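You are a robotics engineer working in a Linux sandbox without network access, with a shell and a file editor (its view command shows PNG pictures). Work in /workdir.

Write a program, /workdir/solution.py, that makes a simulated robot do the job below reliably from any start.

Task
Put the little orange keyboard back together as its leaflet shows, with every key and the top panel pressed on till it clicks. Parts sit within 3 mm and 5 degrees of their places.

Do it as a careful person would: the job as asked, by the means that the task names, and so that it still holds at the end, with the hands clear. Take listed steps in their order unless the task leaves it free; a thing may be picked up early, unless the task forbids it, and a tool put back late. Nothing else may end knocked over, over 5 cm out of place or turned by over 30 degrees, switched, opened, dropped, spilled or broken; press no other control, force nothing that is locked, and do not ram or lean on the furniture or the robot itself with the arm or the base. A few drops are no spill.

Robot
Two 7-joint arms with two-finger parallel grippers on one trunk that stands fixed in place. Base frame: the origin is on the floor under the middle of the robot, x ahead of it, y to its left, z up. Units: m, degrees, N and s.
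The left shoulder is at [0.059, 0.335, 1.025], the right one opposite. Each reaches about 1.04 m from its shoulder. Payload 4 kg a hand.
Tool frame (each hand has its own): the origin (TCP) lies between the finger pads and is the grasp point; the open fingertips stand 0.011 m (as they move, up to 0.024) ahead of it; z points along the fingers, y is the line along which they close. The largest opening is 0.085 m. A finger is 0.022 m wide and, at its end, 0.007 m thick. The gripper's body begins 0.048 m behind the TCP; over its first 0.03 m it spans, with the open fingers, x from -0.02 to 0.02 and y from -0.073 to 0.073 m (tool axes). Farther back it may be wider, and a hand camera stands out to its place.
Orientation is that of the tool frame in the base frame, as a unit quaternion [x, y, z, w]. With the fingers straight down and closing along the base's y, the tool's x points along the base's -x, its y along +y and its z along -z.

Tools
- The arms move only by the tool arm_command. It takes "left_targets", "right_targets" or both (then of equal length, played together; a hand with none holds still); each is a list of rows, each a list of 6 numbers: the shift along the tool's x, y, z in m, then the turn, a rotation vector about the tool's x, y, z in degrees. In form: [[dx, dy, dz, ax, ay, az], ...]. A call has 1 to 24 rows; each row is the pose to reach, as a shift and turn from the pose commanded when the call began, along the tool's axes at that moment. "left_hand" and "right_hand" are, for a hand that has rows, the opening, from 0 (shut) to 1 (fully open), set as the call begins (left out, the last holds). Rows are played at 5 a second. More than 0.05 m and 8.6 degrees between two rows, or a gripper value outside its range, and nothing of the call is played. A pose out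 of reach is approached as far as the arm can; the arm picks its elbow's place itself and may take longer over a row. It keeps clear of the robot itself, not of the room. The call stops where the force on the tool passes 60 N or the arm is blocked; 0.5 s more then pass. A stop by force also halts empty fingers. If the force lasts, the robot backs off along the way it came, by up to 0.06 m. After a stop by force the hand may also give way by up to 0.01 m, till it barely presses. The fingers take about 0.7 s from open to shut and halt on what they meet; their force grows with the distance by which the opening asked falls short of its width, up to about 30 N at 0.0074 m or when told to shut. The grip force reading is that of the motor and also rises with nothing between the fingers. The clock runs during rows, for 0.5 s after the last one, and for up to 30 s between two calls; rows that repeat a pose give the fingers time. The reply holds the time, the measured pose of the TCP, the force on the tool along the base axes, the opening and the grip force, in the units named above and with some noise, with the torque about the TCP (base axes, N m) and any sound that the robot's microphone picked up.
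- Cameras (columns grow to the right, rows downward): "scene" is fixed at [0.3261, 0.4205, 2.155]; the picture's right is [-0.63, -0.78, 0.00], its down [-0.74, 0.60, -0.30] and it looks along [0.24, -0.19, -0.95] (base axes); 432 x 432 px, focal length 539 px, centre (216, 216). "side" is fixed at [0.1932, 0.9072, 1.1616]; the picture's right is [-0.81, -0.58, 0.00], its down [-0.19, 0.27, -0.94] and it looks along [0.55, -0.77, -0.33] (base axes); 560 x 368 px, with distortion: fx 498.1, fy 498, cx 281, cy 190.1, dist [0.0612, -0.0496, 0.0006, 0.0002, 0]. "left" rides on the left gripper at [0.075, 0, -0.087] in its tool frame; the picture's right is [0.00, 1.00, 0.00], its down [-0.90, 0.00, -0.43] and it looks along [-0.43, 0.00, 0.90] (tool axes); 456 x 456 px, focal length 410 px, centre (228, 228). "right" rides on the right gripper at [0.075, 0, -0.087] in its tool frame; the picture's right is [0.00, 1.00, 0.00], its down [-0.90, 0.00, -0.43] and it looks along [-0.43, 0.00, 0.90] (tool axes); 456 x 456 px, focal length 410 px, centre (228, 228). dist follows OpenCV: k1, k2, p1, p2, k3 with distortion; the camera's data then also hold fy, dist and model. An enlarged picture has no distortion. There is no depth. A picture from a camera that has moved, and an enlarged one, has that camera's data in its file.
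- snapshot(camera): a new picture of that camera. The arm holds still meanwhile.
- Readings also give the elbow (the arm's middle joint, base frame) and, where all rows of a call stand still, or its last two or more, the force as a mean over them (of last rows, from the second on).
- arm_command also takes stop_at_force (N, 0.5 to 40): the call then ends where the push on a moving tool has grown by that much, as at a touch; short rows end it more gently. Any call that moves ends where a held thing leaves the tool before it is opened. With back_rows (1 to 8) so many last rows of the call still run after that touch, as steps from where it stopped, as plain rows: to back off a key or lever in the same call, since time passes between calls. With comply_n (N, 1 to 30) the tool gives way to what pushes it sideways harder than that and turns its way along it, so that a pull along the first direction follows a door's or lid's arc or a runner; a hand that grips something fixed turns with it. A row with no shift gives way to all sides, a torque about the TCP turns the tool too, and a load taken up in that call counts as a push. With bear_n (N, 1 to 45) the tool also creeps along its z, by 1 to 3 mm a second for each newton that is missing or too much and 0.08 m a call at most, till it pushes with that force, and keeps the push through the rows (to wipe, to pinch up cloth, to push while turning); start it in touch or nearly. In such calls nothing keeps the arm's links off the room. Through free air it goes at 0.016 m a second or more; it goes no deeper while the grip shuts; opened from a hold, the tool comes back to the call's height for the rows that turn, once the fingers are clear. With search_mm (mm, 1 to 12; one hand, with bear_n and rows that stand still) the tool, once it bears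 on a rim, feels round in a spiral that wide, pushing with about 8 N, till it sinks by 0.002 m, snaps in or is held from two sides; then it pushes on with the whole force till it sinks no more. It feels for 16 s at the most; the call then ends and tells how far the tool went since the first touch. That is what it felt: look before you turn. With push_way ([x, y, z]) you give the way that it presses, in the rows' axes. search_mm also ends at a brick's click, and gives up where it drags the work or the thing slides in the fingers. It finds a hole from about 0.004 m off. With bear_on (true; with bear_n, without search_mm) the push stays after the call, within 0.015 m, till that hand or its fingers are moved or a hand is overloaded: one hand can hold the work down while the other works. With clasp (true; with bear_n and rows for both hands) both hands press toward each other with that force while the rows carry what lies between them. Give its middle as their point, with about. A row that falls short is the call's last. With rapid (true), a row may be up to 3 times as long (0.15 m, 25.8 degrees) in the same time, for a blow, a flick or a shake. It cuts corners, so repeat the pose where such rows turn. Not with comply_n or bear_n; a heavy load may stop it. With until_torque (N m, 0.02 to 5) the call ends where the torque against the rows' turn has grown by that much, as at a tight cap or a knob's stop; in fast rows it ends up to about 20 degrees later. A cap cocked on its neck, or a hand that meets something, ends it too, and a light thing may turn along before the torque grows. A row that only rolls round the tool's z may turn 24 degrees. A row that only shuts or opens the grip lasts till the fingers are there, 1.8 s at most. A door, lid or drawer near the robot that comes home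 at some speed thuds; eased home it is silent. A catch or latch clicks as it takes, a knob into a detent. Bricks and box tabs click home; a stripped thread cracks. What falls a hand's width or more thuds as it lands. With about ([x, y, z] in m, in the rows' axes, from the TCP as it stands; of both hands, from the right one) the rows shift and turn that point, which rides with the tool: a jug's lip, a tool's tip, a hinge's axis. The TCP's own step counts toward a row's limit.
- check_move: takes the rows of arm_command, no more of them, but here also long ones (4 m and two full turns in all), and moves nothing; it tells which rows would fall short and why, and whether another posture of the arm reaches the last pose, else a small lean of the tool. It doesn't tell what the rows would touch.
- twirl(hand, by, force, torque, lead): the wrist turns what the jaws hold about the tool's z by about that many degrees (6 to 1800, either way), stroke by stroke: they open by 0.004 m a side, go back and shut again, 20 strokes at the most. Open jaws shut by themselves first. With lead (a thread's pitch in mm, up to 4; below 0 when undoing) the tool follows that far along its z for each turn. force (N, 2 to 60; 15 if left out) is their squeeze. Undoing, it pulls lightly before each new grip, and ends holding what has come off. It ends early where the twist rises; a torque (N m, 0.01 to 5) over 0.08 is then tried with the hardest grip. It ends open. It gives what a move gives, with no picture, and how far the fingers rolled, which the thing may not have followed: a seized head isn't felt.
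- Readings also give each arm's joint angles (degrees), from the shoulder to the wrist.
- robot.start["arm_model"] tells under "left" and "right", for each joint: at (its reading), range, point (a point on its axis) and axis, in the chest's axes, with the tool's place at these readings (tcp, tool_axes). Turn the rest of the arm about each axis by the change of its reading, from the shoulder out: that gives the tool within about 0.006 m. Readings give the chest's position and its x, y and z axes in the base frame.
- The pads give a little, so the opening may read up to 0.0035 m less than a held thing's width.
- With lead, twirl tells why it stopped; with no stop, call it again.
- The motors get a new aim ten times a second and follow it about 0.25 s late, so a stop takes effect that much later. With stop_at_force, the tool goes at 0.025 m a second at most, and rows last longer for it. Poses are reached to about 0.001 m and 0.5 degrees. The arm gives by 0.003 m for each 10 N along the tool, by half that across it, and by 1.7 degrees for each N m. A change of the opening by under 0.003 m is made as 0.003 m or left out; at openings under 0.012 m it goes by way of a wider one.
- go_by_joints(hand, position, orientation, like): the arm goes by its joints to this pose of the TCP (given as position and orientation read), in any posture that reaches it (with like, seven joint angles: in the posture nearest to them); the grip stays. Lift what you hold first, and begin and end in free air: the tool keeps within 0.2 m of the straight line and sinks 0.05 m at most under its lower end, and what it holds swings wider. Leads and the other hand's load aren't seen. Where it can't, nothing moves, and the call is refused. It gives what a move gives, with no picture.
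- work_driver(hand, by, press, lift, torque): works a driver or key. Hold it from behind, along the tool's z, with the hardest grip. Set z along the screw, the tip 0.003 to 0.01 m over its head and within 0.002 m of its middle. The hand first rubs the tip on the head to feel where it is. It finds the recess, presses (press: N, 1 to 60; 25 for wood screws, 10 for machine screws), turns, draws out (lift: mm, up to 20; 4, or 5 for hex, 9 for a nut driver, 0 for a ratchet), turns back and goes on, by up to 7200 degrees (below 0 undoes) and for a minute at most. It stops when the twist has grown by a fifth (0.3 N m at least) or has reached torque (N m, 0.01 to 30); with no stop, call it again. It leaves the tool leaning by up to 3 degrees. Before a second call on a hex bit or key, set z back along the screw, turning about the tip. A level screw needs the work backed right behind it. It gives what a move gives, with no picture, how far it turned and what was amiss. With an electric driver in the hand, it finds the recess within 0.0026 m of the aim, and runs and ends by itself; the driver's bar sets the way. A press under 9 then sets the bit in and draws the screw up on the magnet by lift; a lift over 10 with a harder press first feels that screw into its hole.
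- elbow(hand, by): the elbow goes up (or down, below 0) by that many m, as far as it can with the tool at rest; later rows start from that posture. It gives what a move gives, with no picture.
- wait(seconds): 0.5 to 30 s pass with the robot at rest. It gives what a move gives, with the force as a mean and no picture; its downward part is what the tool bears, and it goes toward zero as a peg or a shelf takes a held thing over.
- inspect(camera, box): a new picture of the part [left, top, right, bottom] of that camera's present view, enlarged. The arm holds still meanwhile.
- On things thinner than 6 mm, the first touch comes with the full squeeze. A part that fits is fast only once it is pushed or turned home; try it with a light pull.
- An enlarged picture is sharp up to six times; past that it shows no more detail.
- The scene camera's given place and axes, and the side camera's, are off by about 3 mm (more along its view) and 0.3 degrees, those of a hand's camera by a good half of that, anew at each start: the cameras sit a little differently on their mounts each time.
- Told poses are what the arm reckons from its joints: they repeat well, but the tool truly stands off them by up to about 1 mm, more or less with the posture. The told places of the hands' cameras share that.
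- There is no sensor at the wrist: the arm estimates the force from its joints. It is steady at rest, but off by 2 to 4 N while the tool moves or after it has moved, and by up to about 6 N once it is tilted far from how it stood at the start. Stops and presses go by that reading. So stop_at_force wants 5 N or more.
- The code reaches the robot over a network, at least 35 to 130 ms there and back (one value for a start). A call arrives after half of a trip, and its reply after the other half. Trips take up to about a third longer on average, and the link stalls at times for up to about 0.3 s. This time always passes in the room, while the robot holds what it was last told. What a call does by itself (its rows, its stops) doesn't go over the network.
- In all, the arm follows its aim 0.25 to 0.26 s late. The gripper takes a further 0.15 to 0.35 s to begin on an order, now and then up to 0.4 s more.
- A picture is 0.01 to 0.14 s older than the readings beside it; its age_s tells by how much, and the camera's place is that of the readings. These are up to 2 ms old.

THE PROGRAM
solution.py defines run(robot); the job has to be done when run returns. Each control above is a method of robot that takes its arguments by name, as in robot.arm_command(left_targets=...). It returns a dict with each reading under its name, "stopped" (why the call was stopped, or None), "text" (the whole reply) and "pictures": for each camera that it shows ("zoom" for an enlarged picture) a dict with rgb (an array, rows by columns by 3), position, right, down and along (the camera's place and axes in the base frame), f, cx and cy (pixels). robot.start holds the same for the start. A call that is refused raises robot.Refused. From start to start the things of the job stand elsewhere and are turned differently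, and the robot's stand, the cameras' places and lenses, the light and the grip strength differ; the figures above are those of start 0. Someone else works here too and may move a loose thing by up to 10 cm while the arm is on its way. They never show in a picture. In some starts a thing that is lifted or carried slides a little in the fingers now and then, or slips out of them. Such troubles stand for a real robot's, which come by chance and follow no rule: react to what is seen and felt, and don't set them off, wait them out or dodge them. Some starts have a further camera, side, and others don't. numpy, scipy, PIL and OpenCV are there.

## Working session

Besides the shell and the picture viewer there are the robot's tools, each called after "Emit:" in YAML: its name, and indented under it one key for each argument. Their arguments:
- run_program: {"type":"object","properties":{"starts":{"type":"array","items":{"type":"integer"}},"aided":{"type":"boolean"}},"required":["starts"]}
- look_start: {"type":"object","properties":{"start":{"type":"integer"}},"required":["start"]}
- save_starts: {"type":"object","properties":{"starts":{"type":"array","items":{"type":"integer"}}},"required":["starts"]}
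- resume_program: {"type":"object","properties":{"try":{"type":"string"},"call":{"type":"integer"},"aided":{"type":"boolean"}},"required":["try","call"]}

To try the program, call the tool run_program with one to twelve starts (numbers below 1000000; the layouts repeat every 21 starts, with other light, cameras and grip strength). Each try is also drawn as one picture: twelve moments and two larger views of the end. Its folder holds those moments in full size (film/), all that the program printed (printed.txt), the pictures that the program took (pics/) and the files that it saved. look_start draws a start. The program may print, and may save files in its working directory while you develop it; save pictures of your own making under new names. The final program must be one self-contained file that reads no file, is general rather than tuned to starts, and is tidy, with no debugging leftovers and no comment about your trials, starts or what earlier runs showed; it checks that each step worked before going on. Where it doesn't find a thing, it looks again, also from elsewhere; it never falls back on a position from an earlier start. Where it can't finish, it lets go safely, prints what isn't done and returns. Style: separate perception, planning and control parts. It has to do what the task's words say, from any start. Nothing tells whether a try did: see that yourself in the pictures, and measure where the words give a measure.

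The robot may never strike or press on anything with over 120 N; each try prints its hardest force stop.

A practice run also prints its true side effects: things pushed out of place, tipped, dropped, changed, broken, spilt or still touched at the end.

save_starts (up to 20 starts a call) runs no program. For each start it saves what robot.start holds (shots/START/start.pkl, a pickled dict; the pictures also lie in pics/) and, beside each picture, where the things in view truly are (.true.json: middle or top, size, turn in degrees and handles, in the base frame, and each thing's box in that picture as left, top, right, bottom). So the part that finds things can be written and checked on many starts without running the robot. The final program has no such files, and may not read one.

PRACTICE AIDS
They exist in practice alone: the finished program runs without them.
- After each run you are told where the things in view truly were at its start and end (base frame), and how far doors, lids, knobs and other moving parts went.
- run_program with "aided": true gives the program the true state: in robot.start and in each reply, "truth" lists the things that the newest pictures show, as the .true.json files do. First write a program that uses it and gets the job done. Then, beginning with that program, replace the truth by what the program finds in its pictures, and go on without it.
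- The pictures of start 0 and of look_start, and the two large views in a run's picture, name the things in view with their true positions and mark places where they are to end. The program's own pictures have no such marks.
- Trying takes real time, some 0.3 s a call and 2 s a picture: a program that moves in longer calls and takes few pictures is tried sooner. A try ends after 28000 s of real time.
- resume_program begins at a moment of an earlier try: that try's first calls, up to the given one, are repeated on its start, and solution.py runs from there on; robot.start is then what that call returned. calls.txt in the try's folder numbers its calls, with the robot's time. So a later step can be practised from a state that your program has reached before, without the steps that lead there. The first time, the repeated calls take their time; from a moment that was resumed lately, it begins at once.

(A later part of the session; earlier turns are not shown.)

```bash
cd /workdir; ls; wc -l src/*; ls w; ls tries 2>/dev/null | tail -30
```

```text
pics
runs
shots
solution.py
src
start0
w
   106 src/00_head.py
   225 src/10_shapes.py
   239 src/20_fit.py
   153 src/30_detect.py
   105 src/32_strays.py
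   213 src/35_bench.py
   477 src/40_plan.py
   184 src/50_control.py
   466 src/60_job.py
    14 src/90_run.py
  2182 total
_all.py
a.png
ba.py
bak
base.py
bench_028_start10_34.pkl
bench_028_start10_40.pkl
bench_028_start10_49.pkl
bench_028_start10_55.pkl
bench_028_start12_35.pkl
bench_028_start12_41.pkl
bench_028_start12_47.pkl
bench_028_start1_26.pkl
bench_028_start1_32.pkl
bench_028_start1_41.pkl
bench_028_start1_47.pkl
bench_028_start6_39.pkl
bench_028_start6_45.pkl
bench_028_start6_51.pkl
bench_028_start6_57.pkl
bench_028_start6_63.pkl
build.py
c.png
corr0.pkl
dbg.py
dev.py
e1.py
e2.py
e3.py
e4.py
e5.py
e6.py
e7.py
e8.py
e9.py
ed.py
el.py
lg.sh
m2.py
man.py
mont.py
n.py
res.py
t1.py
t10.py
t11.py
t12.py
t13.py
t14.py
t15.py
t16.py
t17.py
t18.py
t2.py
t20.py
t21.py
t22.py
t23.py
t24.py
t25.py
t26.py
t27.py
t28.py
t29.py
t3.py
t30.py
t4.py
t5.py
t6.py
t7.py
t8.py
t9.py
tri.py
x1.py
x2.py
x3.py
x4.py
x5.py
x6.py
x7.py
```

```bash
cd /workdir; cat src/00_head.py src/10_shapes.py src/20_fit.py
```

```text
"""Put the little keyboard together in the order of its leaflet.

The parts are found and measured with the hand cameras by fitting edge models to the pictures.
Each one is set on its pegs while the camera sees both part and case, and is then pressed home.

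Parts of this file: geometry, the shapes of the things, perception, planning, control, the job.
Lengths are in metres and angles in degrees, except where a name or a comment says mm.
"""
import copy
import functools
import itertools

import cv2
import numpy as np
from scipy.optimize import least_squares
from scipy.spatial import ConvexHull
from scipy.spatial.transform import Rotation

MM = 0.001
WORK_MIDDLE = np.array([0.75, 0.08])     # about the middle of the table in front of the robot
USUAL_TABLE_HEIGHTS = (0.74, 0.72, 0.76, 0.70, 0.78, 0.68, 0.80)


# ======================================================================================
# Geometry
# ======================================================================================

def turn(axis, degrees):
    """A turn about one axis, as a 4 x 4 pose."""
    pose = np.eye(4)
    pose[:3, :3] = Rotation.from_euler(axis, degrees, degrees=True).as_matrix()
    return pose


def shift(x=0.0, y=0.0, z=0.0):
    pose = np.eye(4)
    pose[:3, 3] = x, y, z
    return pose


def twist(step):
    """The pose for a shift and a rotation vector in radians."""
    pose = shift(*step[:3])
    pose[:3, :3] = Rotation.from_rotvec(step[3:]).as_matrix()
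    return pose


def untwist(pose):
    return np.r_[pose[:3, 3], Rotation.from_matrix(pose[:3, :3]).as_rotvec()]


def inverse(pose):
    result = np.eye(4)
    result[:3, :3] = pose[:3, :3].T
    result[:3, 3] = -pose[:3, :3].T @ pose[:3, 3]
    return result


def apply(pose, points):
    return np.asarray(points, float) @ pose[:3, :3].T + pose[:3, 3]


def flat(x, y, z, yaw):
    return shift(x, y, z) @ turn("z", yaw)


def yaw_of(pose):
    return float(np.degrees(np.arctan2(pose[1, 0], pose[0, 0])))


def roll_of(pose):
    return float(np.degrees(np.arctan2(pose[2, 1], pose[2, 2])))


def pitch_of(pose):
    return float(np.degrees(-np.arcsin(pose[2, 0])))


def grounded(pose, z):
    """The pose of a thing that rests on a level."""
    return flat(pose[0, 3], pose[1, 3], z, yaw_of(pose))


def raised(pose, by):
    return shift(0, 0, by) @ pose


def wrap(degrees):
    return (degrees + 180.0) % 360.0 - 180.0


def apart(one, other):
    """The distance and the angle between two poses."""
    step = untwist(inverse(one) @ other)
    return np.linalg.norm(step[:3]), np.degrees(np.linalg.norm(step[3:]))


def blend(start, end, share):
    """The pose a share of the way from start to end."""
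    return start @ twist(untwist(inverse(start) @ end) * share)


def along_lines(pairs):
    """Points at most 4 mm apart on the lines between pairs of points."""
    return np.vstack([np.linspace(a, b, int(np.linalg.norm(np.subtract(a, b)) / (4 * MM)) + 2) for a, b in pairs])


# ======================================================================================
# The shapes of the things, in mm. Own axes: x to the keyboard's back, y to its left, z up,
# with the origin under the middle.
# ======================================================================================

def rectangle(x0, x1, y0, y1, z):
    return [(x0, y0, z), (x1, y0, z), (x1, y1, z), (x0, y1, z)]


def block(x0, x1, y0, y1, z0, z1):
    return rectangle(x0, x1, y0, y1, z0) + rectangle(x0, x1, y0, y1, z1)


def circle(x, y, z, radius, corners=8):
    angles = np.arange(corners) * 2 * np.pi / corners
    reach = radius * (1 + 1 / np.cos(np.pi / corners)) / 2
    return [(x + reach * np.cos(a), y + reach * np.sin(a), z) for a in angles]


def loop(points):
    return list(zip(points, points[1:] + points[:1]))


class Shape:
    """Convex solids, which hide what is behind them, and the edges that show in a picture.

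    patches are the outlines of what shows from above in the thing's own colour.
    all_round is the same thing with the edges that it takes to know it in any attitude.
    """

    def __init__(self, kind, solids, edges, colour, patches, spacing):
        self.kind, self.colour, self.all_round = kind, colour, self
        self.patches = [np.array(patch, float) * MM for patch in patches]
        self.solids = [np.array(solid, float) * MM for solid in solids]
        self.faces = [np.unique(ConvexHull(solid).equations.round(7), axis=0) for solid in self.solids]
        points, tangents, numbers = [], [], []
        for number, (start, end) in enumerate(np.array(edges, float).reshape(-1, 2, 3)):
            length = np.linalg.norm(end - start)
            count = max(1, int(round(length / spacing)), min(4, int(length / 2.5)))
            margin = min(1.2 / length, 0.25)
            for share in margin + (np.arange(count) + 0.5) / count * (1 - 2 * margin):
                points.append((start + share * (end - start)) * MM)
                tangents.append((end - start) / length)
                numbers.append(number)
        self.points, self.tangents, self.numbers = np.array(points), np.array(tangents), np.array(numbers)

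    @property
    def is_key(self):
        return self.colour in ("white", "black")

    @property
    def low(self):
        return np.vstack(self.solids).min(0)

    @property
    def high(self):
        return np.vstack(self.solids).max(0)

    def corners(self, pose):
        return apply(pose, block(*np.stack([self.low, self.high], axis=1).ravel()))

    def lowest(self, pose):
        """The height of the shape's lowest point at a pose."""
        return apply(pose, np.vstack([*self.solids, np.zeros(3)]))[:, 2].min()

    def outside(self, points):
        """About how far each point lies outside of the shape; below zero within it."""
        return np.min([(points @ faces[:, :3].T + faces[:, 3]).max(1) for faces in self.faces], axis=0)

    def attitude(self, roll=0):
        """The pose that lays the shape's length along x, with its middle at the origin, and rolls it."""
        return turn("x", roll) @ turn("z", 90 * (self.high[1] > self.high[0])) @ shift(*-(self.low + self.high) / 2)

    def moved(self, pose):
        shape = copy.copy(self)
        shape.solids = [apply(pose, solid) for solid in self.solids]
        shape.patches = [apply(pose, patch) for patch in self.patches]
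        shape.faces = [faces @ inverse(pose) for faces in self.faces]
        shape.points, shape.tangents = apply(pose, self.points), self.tangents @ pose[:3, :3].T
        return shape

    def joined(self, part):
        shape = copy.copy(self)
        shape.solids, shape.faces = self.solids + part.solids, self.faces + part.faces
        shape.points, shape.tangents = np.vstack([self.points, part.points]), np.vstack([self.tangents, part.tangents])
        shape.numbers, shape.all_round = np.r_[self.numbers, part.numbers + self.numbers.max() + 1], shape
        return shape


KEY_PITCH = 23.6
WHITE_Y = [(3.5 - n) * KEY_PITCH for n in range(8)]
BLACK_Y = [(3.0 - n) * KEY_PITCH for n in (0, 1, 3, 4, 5)]
BED_Z = 20.0        # the keys sit on this level of the case
PEG_Z = 29.5        # the tops of their pegs
DECK_Z = 37.0       # the top panel sits on this level


def white_key(kind, left_notch, right_notch):
    half, narrow, shoulder = 11.1, 5.2, -25.0
    left, right = (narrow if left_notch else half), (-narrow if right_notch else -half)
    plan = [(-70, -half)] + [(shoulder, -half), (shoulder, right)] * right_notch + [(70, right), (70, left)]
    plan += [(shoulder, left), (shoulder, half)] * left_notch + [(-70, half)]
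    top, base = ([(x, y, z) for x, y in plan] for z in (16, 0))
    solids = [block(-70, shoulder, -half, half, 0, 16), block(-70, 70, right, left, 0, 16)]
    shape = Shape(kind, solids, loop(top), "white", [top], spacing=2.0)
    holes = [edge for x in (-48, 59) for edge in loop(rectangle(x - 3.3, x + 3.3, -2.3, 2.3, 0))]
    shape.all_round = Shape(kind, solids, loop(top) + loop(base) + [*zip(top, base)] + holes, "white", [top], 3.0)
    return shape


def black_key():
    top, waist = rectangle(-40.9, 25, -3.95, 3.95, 26.2), rectangle(-46.3, 25, -5.35, 5.35, 15.8)
    body, tail = block(-46.3, 46.3, -5.35, 5.35, 0.7, 15.8), rectangle(25, 46.3, -5.35, 5.35, 15.8)
    edges = loop(top) + loop(tail)[:3] + loop(body[:4]) + loop(waist)[:1] + loop(waist)[2:]
    shape = Shape("black key", [body, top + waist], edges, "black", [body[4:]], spacing=2.5)
    edges += [*zip(body[:4], body[4:]), *zip(top, waist)]
    shape.all_round = Shape("black key", [body, top + waist], edges, "black", [body[4:]], spacing=3.0)
    return shape


def contact_board():
    """Its x runs along it; it is the same from both ends."""
    domes = [circle(x, 0, 6.6, 4.55) + circle(x, 0, 10.5, 3.1) for x in np.arange(-6, 7) * 13.73]
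    plate, strip = block(-92.3, 92.3, -16, 16, 0, 1.5), block(-90.2, 90.2, -6.5, 6.5, 0, 6.6)
    edges = loop(plate[4:]) + loop(strip[4:])
    for side in (-1, 1):
        edges += loop(circle(70.2 * side, 11.3 * side, 1.5, 2.6))
    for dome in domes:
        edges += loop(dome[8:])
    return Shape("board", [plate, strip] + domes, edges, "grey", [strip[4:]], spacing=4.0)


def top_panel():
    buttons = [block(-3.9, 15.9, y - 10.7, y + 10.7, 16.5, 18) for y in (-23.2, -51.2, -79.2)]
    body = block(-27.8, 27.8, -110, 110, 1.3, 16.5)
    edges = loop(body[4:]) + loop(body[:4])
    for button in buttons:
        edges += loop(button[4:])
    return Shape("panel", [body] + buttons, edges, "orange", [body[4:]], spacing=4.0)


def keyboard_case():
    inner, outer, kink = 96.5, 110.0, 35.0
    solids = [block(-92.5, 92.5, -outer, outer, 0, 9), block(56.5, 92.5, -inner, inner, 0, DECK_Z),
              block(29.5, 56.5, -inner, inner, 0, BED_Z), block(-82.5, -19, -inner, inner, 0, BED_Z),
              block(-92.5, -87.5, -inner, inner, 0, BED_Z)]
    across = [(92.5, DECK_Z), (56.5, DECK_Z), (56.5, BED_Z), (29.5, BED_Z), (29.5, 9), (-19, BED_Z),
              (-72, BED_Z), (-80.5, BED_Z), (-92.5, BED_Z), (-92.5, 0)]
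    edges = [((x, -inner, z), (x, inner, z)) for x, z in across]
    profile = [(-92.5, 23), (kink, DECK_Z), (92.5, DECK_Z)]
    for side in (-1, 1):
        walls = (side * inner, side * outer)
        solids.append([(x, y, z) for x, z in profile + [(92.5, 0), (-92.5, 0)] for y in walls])
        for y in walls:
            line = [(x, y, z) for x, z in profile]
            edges += zip(line, line[1:])
        edges += [((x0, walls[0], BED_Z), (x1, walls[0], BED_Z)) for x0, x1 in ((-82.5, -19), (29.5, 56.5))]
        post = circle(74.5, side * 80, DECK_Z, 4) + circle(74.5, side * 80, 47, 2.65)
        solids.append(post)
        edges += loop(post[:8]) + loop(post[8:])
    pegs = [(-63.5, y) for y in WHITE_Y] + [(-26.5, y) for y in BLACK_Y] + [(43.5, y) for y in WHITE_Y + BLACK_Y]
    for x, y in pegs:
        tip = rectangle(x - 2, x + 2, y - 0.8, y + 0.8, PEG_Z)
        solids.append(block(x - 3, x + 3, y - 2, y + 2, BED_Z, 26.5) + tip)
        edges += loop(tip) + loop(rectangle(x - 3, x + 3, y - 2, y + 2, 26.5))
    frame = [rectangle(56.5, 92.5, -outer, outer, 32), rectangle(-92.5, -87, -outer, outer, 32)]
    frame += [rectangle(-92.5, 92.5, side * inner, side * outer, 32) for side in (-1, 1)]
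    return Shape("case", solids, edges, "orange", frame, spacing=5.0)


SHAPES = {shape.kind: shape for shape in (
    keyboard_case(), top_panel(), white_key("C key", False, True), white_key("D key", True, True),
    white_key("E key", True, False), white_key("end key", False, False), contact_board(), black_key())}
WHITE_KEYS = ("C key", "D key", "E key", "end key")


def white_places(*numbers):
    return [flat(-15.5 * MM, WHITE_Y[n] * MM, BED_Z * MM, 0) for n in numbers]


# The steps of the leaflet: a kind of part, and its places in the case.
LEAFLET = [
    ("board", [flat(5.2 * MM, 0, 9 * MM, 90)]),
    ("black key", [flat(8 * MM, y * MM, BED_Z * MM, 0) for y in BLACK_Y]),
    ("C key", white_places(0, 3)),
    ("D key", white_places(1, 4, 5)),
    ("E key", white_places(2, 6)),
    ("end key", white_places(7)),
    ("panel", [flat(64.5 * MM, 0, DECK_Z * MM, 0)]),
]

PAD_HALF = 0.011        # half a finger's width
PAD_THICK = 0.007
WIDEST = 0.085
WRIST_BACK = 0.3095     # from the TCP back to the wrist
CAMERA_MOUNT = shift(0.075, 0, -0.087) @ turn("y", -25.42) @ turn("z", 90)


def fingertip(opening):
    """How far the fingertips stand ahead of the TCP; they swing on links."""
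    return np.sqrt(0.057 ** 2 - ((opening - 0.011) / 2) ** 2) - 0.0328


def finger_solids(opening):
    """The fingers and their links in the tool frame, as the corners of convex solids."""
    tip, inner = fingertip(opening), opening / 2
    one = [block(-PAD_HALF, PAD_HALF, inner, inner + PAD_THICK, tip - 0.038, tip),
           block(-0.008, 0.008, inner + 0.006, inner + 0.014, tip - 0.045, tip - 0.0065),
           rectangle(-0.014, 0.014, inner + 0.002, inner + 0.042, tip - 0.042)
           + rectangle(-0.02, 0.02, 0.008, 0.07, -0.06)]
    return [np.array(solid) * (1, side, 1) for solid in one for side in (-1, 1)]


def finger_pads(opening):
    """The edges of the two pads that a hand's camera sees, in the tool frame."""
    tip, inner, half = fingertip(opening) / MM, opening / MM / 2, 10.9
    solids, edges = [], []
    for side in (-1, 1):
        face, seam, back = side * (inner + 0.05), side * (inner + 1.55), side * (inner + 6.67)
        solids.append(block(-9, 9, face + side, back - side, tip - 30, tip - 6))
        edges += [((x, y, tip - 6), (x, y, tip - 33)) for x, y in ((half, seam), (half, back), (-half, face))]
        edges += [((half, seam, z), (half, back, z)) for z in (tip - 3.4, tip - 37.45)]
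        edges.append(((8, face, tip), (-8, face, tip)))
    return Shape("pads", solids, edges, "grey", [], spacing=2.0)

# ======================================================================================
# Perception
# ======================================================================================

class View:
    """A picture of a hand camera, with the camera's pose and the pixels that the fingers hide."""

    def __init__(self, picture, tool, mount, opening):
        self.tool, self.pose, self.opening = tool, tool @ mount, opening
        self.rgb = picture["rgb"].astype(np.float32)
        self.f = float(picture["f"])
        self.centre = np.array([picture["cx"], picture["cy"]]) - 0.5
        if picture.get("dist") is not None:
            lens = np.array([[self.f, 0, self.centre[0]], [0, picture["fy"], self.centre[1]], [0, 0, 1]])
            square = lens.copy()
            square[1, 1] = self.f
            self.rgb = cv2.undistort(self.rgb, lens, np.array(picture["dist"], float), None, square)
        self.smooth = cv2.GaussianBlur(self.rgb, (0, 0), 0.6)
        hidden = np.zeros(self.rgb.shape[:2], np.uint8)
        for solid in finger_solids(opening):
            pixels = self.project(apply(tool, solid))
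            cv2.fillConvexPoly(hidden, cv2.convexHull(pixels.round().astype(np.int32)), 1)
        margin = 2 * int(self.f * 0.01) + 1
        self.free = 1 - cv2.dilate(hidden, cv2.getStructuringElement(cv2.MORPH_ELLIPSE, (margin, margin)))

    def project(self, points):
        local = apply(inverse(self.pose), points)
        return self.centre + self.f * local[..., :2] / np.maximum(local[..., 2:], 1e-3)

    def on_level(self, pixels, z):
        """Where the rays through these pixels meet a level plane."""
        slopes = (np.asarray(pixels, float) - self.centre) / self.f
        rays = np.concatenate([slopes, np.ones_like(slopes[..., :1])], axis=-1) @ self.pose[:3, :3].T
        return self.pose[:3, 3] + rays * (z - self.pose[2, 3]) / np.minimum(rays[..., 2:], -1e-3)

    def shows(self, pixels, border=3):
        height, width = self.free.shape
        x, y = np.moveaxis(np.round(pixels).astype(int), -1, 0)
        inside = (x >= border) & (y >= border) & (x < width - border) & (y < height - border)
        return inside & (self.free[y.clip(0, height - 1), x.clip(0, width - 1)] > 0)


def sample(image, pixels):
    pixels = pixels.astype(np.float32)
    return cv2.remap(image, pixels[..., 0], pixels[..., 1], cv2.INTER_LINEAR, borderMode=cv2.BORDER_REPLICATE)


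def hidden_by(points, eye, bodies):
    """Which of the points lie behind one of the bodies, given as (shape, pose), seen from the eye."""
    hidden = np.zeros(len(points), bool)
    for shape, pose in bodies:
        ends, start = apply(inverse(pose), points), apply(inverse(pose), eye)
        for faces in shape.faces:
            at_eye = faces[:, :3] @ start + faces[:, 3] + 0.1 * MM
            at_end = ends @ faces[:, :3].T + faces[:, 3] + 0.1 * MM
            share = at_eye / np.where(at_eye == at_end, 1e-12, at_eye - at_end)
            enters = np.where((at_eye > 0) & (at_end <= 0), share, 0).max(1)
            leaves = np.where((at_eye <= 0) & (at_end > 0), share, 1).min(1)
            hidden |= (enters < leaves) & ~((at_eye > 0) & (at_end > 0)).any(1)
    return hidden


class Edges:
    """Points on the edges of a shape, as far as a view shows them; others are bodies that may hide them."""

    STEP = 0.5      # pixels between the samples across an edge

    def __init__(self, view, shape, pose, others=()):
        self.view = view
        keep = view.shows(view.project(apply(pose, shape.points)))
        self.share_in_view = keep.mean()
        keep[keep] = ~hidden_by(apply(pose, shape.points[keep]), view.pose[:3, 3], [(shape, pose), *others])
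        self.points, self.tangents = shape.points[keep], shape.tangents[keep]
        self.counts = np.bincount(shape.numbers[keep])[shape.numbers[keep]]     # of the points on each one's edge

    def lay(self, pose):
        """The points' pixels, and the directions along and across their edges there."""
        pixels = self.view.project(apply(pose, self.points))
        along = self.view.project(apply(pose, self.points + 1e-4 * self.tangents)) - pixels
        along /= np.linalg.norm(along, axis=1, keepdims=True) + 1e-12
        return pixels, along, np.stack([-along[:, 1], along[:, 0]], axis=1)

    def slopes(self, pose):
        """By how many pixels a twist of the shape moves each point across its edge."""
        across, to_camera = self.lay(pose)[2], inverse(self.view.pose) @ pose
        local = apply(to_camera, self.points)
        slope = np.column_stack([across, -(across * local[:, :2]).sum(1) / local[:, 2]]) * self.view.f / local[:, 2:]
        slope = slope @ to_camera[:3, :3]
        return np.hstack([slope, np.cross(self.points, slope)])

    def contrast(self, pose, offsets):
        """The colour change per pixel, relative to the brightness, on a line across each point."""
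        pixels, along, across = self.lay(pose)
        offsets = np.r_[offsets[0] - self.STEP, offsets, offsets[-1] + self.STEP]
        line = pixels[:, None] + offsets[None, :, None] * across[:, None]
        colours = sum(sample(self.view.smooth, line + side * along[:, None]) for side in (-1.5, 0, 1.5)) / 3
        change = np.linalg.norm(colours[:, 2:] - colours[:, :-2], axis=2) / (2 * self.STEP)
        return change / (cv2.GaussianBlur(colours[:, 1:-1].mean(2), (49, 1), 8) + 60)


class EdgeModel:
    """The edges of a shape in one view or in several."""

    def __init__(self, views, shape, pose, others):
        every = [Edges(view, shape, pose, others) for view in views]
        self.share_in_view = max(edges.share_in_view for edges in every)
        self.counts = np.concatenate([edges.counts for edges in every])
        self.shown = [edges for edges in every if len(edges.points)]

    def slopes(self, pose):
        return np.vstack([edges.slopes(pose) for edges in self.shown])

    def contrast(self, pose, reach):
        offsets = np.arange(-reach, reach + Edges.STEP / 2, Edges.STEP)
        return np.vstack([edges.contrast(pose, offsets) for edges in self.shown]), offsets

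    def search(self, pose, spans, most=4):
        """The best distinct poses on a grid of twists; spans gives the half range of each of the six."""
        slopes = self.slopes(pose)
        effect = np.sqrt((slopes ** 2).max(0)) * spans
        cell = 1.5
        while np.prod(2 * np.ceil(effect / cell) + 1) > 30000:
            cell *= 1.15
        counts = np.ceil(effect / cell)
        steps = [np.linspace(-span, span, 2 * int(count) + 1) for span, count in zip(spans, counts)]
        grid = np.stack(np.meshgrid(*steps, indexing="ij"), axis=-1).reshape(-1, 6)
        reach = int(min(effect.sum(), 80)) + 2
        contrast, _ = self.contrast(pose, reach)
        strength = cv2.GaussianBlur((contrast / (contrast + 0.08)).astype(np.float32), (0, 1), cell)
        weights = self.counts ** -0.3
        scores = np.zeros(len(grid))
        for row, slope, weight in zip(strength, slopes, weights):
            scores += weight * row.take(((grid @ slope + reach) / Edges.STEP + 0.5).astype(int), mode="clip")
        poses, enough = [], 0.8 * scores.max()
        while len(poses) < most and scores.max() >= enough:
            best = grid[scores.argmax()]
            poses.append(pose @ twist(best))
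            moments = slopes.T @ (slopes * weights[:, None]) / weights.sum()
            scores[(((grid - best) @ moments) * (grid - best)).sum(1) < (1.5 * cell) ** 2] = -1
        return poses

    def measure(self, pose, reach):
        """How far from each point the picture's edge lies, and how clear it is."""
        contrast, offsets = self.contrast(pose, reach + 1)
        middle = contrast[:, 1:-1]
        peaks = (middle >= contrast[:, :-2]) & (middle > contrast[:, 2:])
        best = (peaks * np.sqrt(middle) * np.exp(-0.5 * (offsets[1:-1] / reach) ** 2)).argmax(1)
        rows = np.arange(len(best))
        before, top, after = (contrast[rows, best + n] for n in range(3))
        fine = 0.5 * (after - before) / np.maximum(2 * top - before - after, 1e-6)
        clear = peaks[rows, best] * np.clip((top - 0.02) / 0.06, 0, 1)
        return offsets[best + 1] + Edges.STEP * fine.clip(-1, 1), clear


class Thing:
    """A shape at a pose.

    support is the share of its visible edges that the pictures bore out, and evidence the weight of
    those edges less that of the others.
    """

    def __init__(self, shape, pose, support=0.0, share_in_view=0.0, evidence=0.0):
        self.shape, self.kind, self.pose = shape, shape.kind, pose
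        self.support, self.share_in_view, self.evidence = support, share_in_view, evidence

    def covers(self, point):
        local = apply(inverse(self.pose), point)[:2]
        return bool(np.all((local > self.shape.low[:2]) & (local < self.shape.high[:2])))


def bodies(things):
    return [(thing.shape, thing.pose) for thing in things]


def clearance(points, things):
    """How far the points stay from the things, up to 2 cm; below zero if they reach into one."""
    least = 0.02
    for thing in things:
        local = apply(inverse(thing.pose), points)
        near = local[np.all((local > thing.shape.low - 0.02) & (local < thing.shape.high + 0.02), axis=1)]
        least = thing.shape.outside(near).min(initial=least)
    return least


def per_axis(x, y, z, roll, pitch, yaw):
    """Six tolerances, given in mm and degrees, as a twist."""
    return np.r_[np.array([x, y, z]) * MM, np.radians([roll, pitch, yaw])]


def refine(views, shape, pose, guess, spread, others):
    """Draw a shape's edges onto those of the pictures, starting from a pose, held lightly to the guess."""
    model = EdgeModel(views, shape, pose, others)
    if len(model.counts) < 12:
        return Thing(shape, pose)
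    stiffness = np.diag(1 / spread ** 2)
    per_mm = MM * views[0].f / np.linalg.norm(pose[:3, 3] - views[0].pose[:3, 3])
    widest, narrowest = max(3.0, 1.3 * per_mm), max(1.2, 0.5 * per_mm)
    for reach in np.geomspace(widest, narrowest, 6).tolist() + [narrowest]:
        (offsets, clear), slopes = model.measure(pose, reach), model.slopes(pose)
        weights = clear / (1 + (offsets / (0.4 * reach)) ** 2) / 1.2 ** 2
        normal = slopes.T @ (slopes * weights[:, None]) + stiffness
        pull = slopes.T @ (weights * offsets) - stiffness @ untwist(inverse(guess) @ pose)
        pose = pose @ twist(np.linalg.solve(normal, pull))
    offsets, clear = model.measure(pose, 1.25 * narrowest)
    weights = model.counts ** -0.6
    support = np.average(np.minimum(2 * clear, 1) * (np.abs(offsets) < narrowest), weights=weights)
    return Thing(shape, pose, support, model.share_in_view, (2 * support - 1) * weights.sum())


def fit_pose(views, shape, guess, spread, spans=None, others=(), axes=np.eye(4)):
    """Fit the edges of a shape to some views, and give the thing that was seen.

    spread tells how far the pose is likely to be from the guess and spans how far to search,
    both along the axes, which are given in the thing's own; others are bodies that may hide it.
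    """
    about_axes, guess = shape.moved(inverse(axes)), guess @ axes
    starts = [guess]
    if spans is not None:
        model = EdgeModel(views, about_axes, guess, others)
        starts = model.search(guess, spans) if len(model.counts) >= 12 else starts
    fits = [refine(views, about_axes, start, guess, spread, others) for start in starts]
    best = fits[np.argmax([fit.support - 0.01 * rank for rank, fit in enumerate(fits)])]
    return Thing(shape, best.pose @ inverse(axes), best.support, best.share_in_view, best.evidence)


def told_mount(picture, tool):
    """Where a camera sits on its hand, by the robot's own account."""
    camera = shift(*picture["position"])
    camera[:3, :3] = Rotation.from_matrix(np.transpose([picture["right"], picture["down"], picture["along"]])).as_matrix()
    return inverse(tool) @ camera


def true_mount(picture, tool, opening):
    """Where a camera sits on its hand, judged by where the open finger pads show in a picture; or None."""
    view = View(picture, tool, told_mount(picture, tool), opening)
    view.free[:] = 1
    pads = fit_pose([view], finger_pads(opening), tool, per_axis(5, 5, 5, 0.02, 0.02, 0.02), per_axis(7, 6, 10, 0, 0, 0))
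    return inverse(pads.pose) @ view.pose if pads.support > 0.8 else None
```

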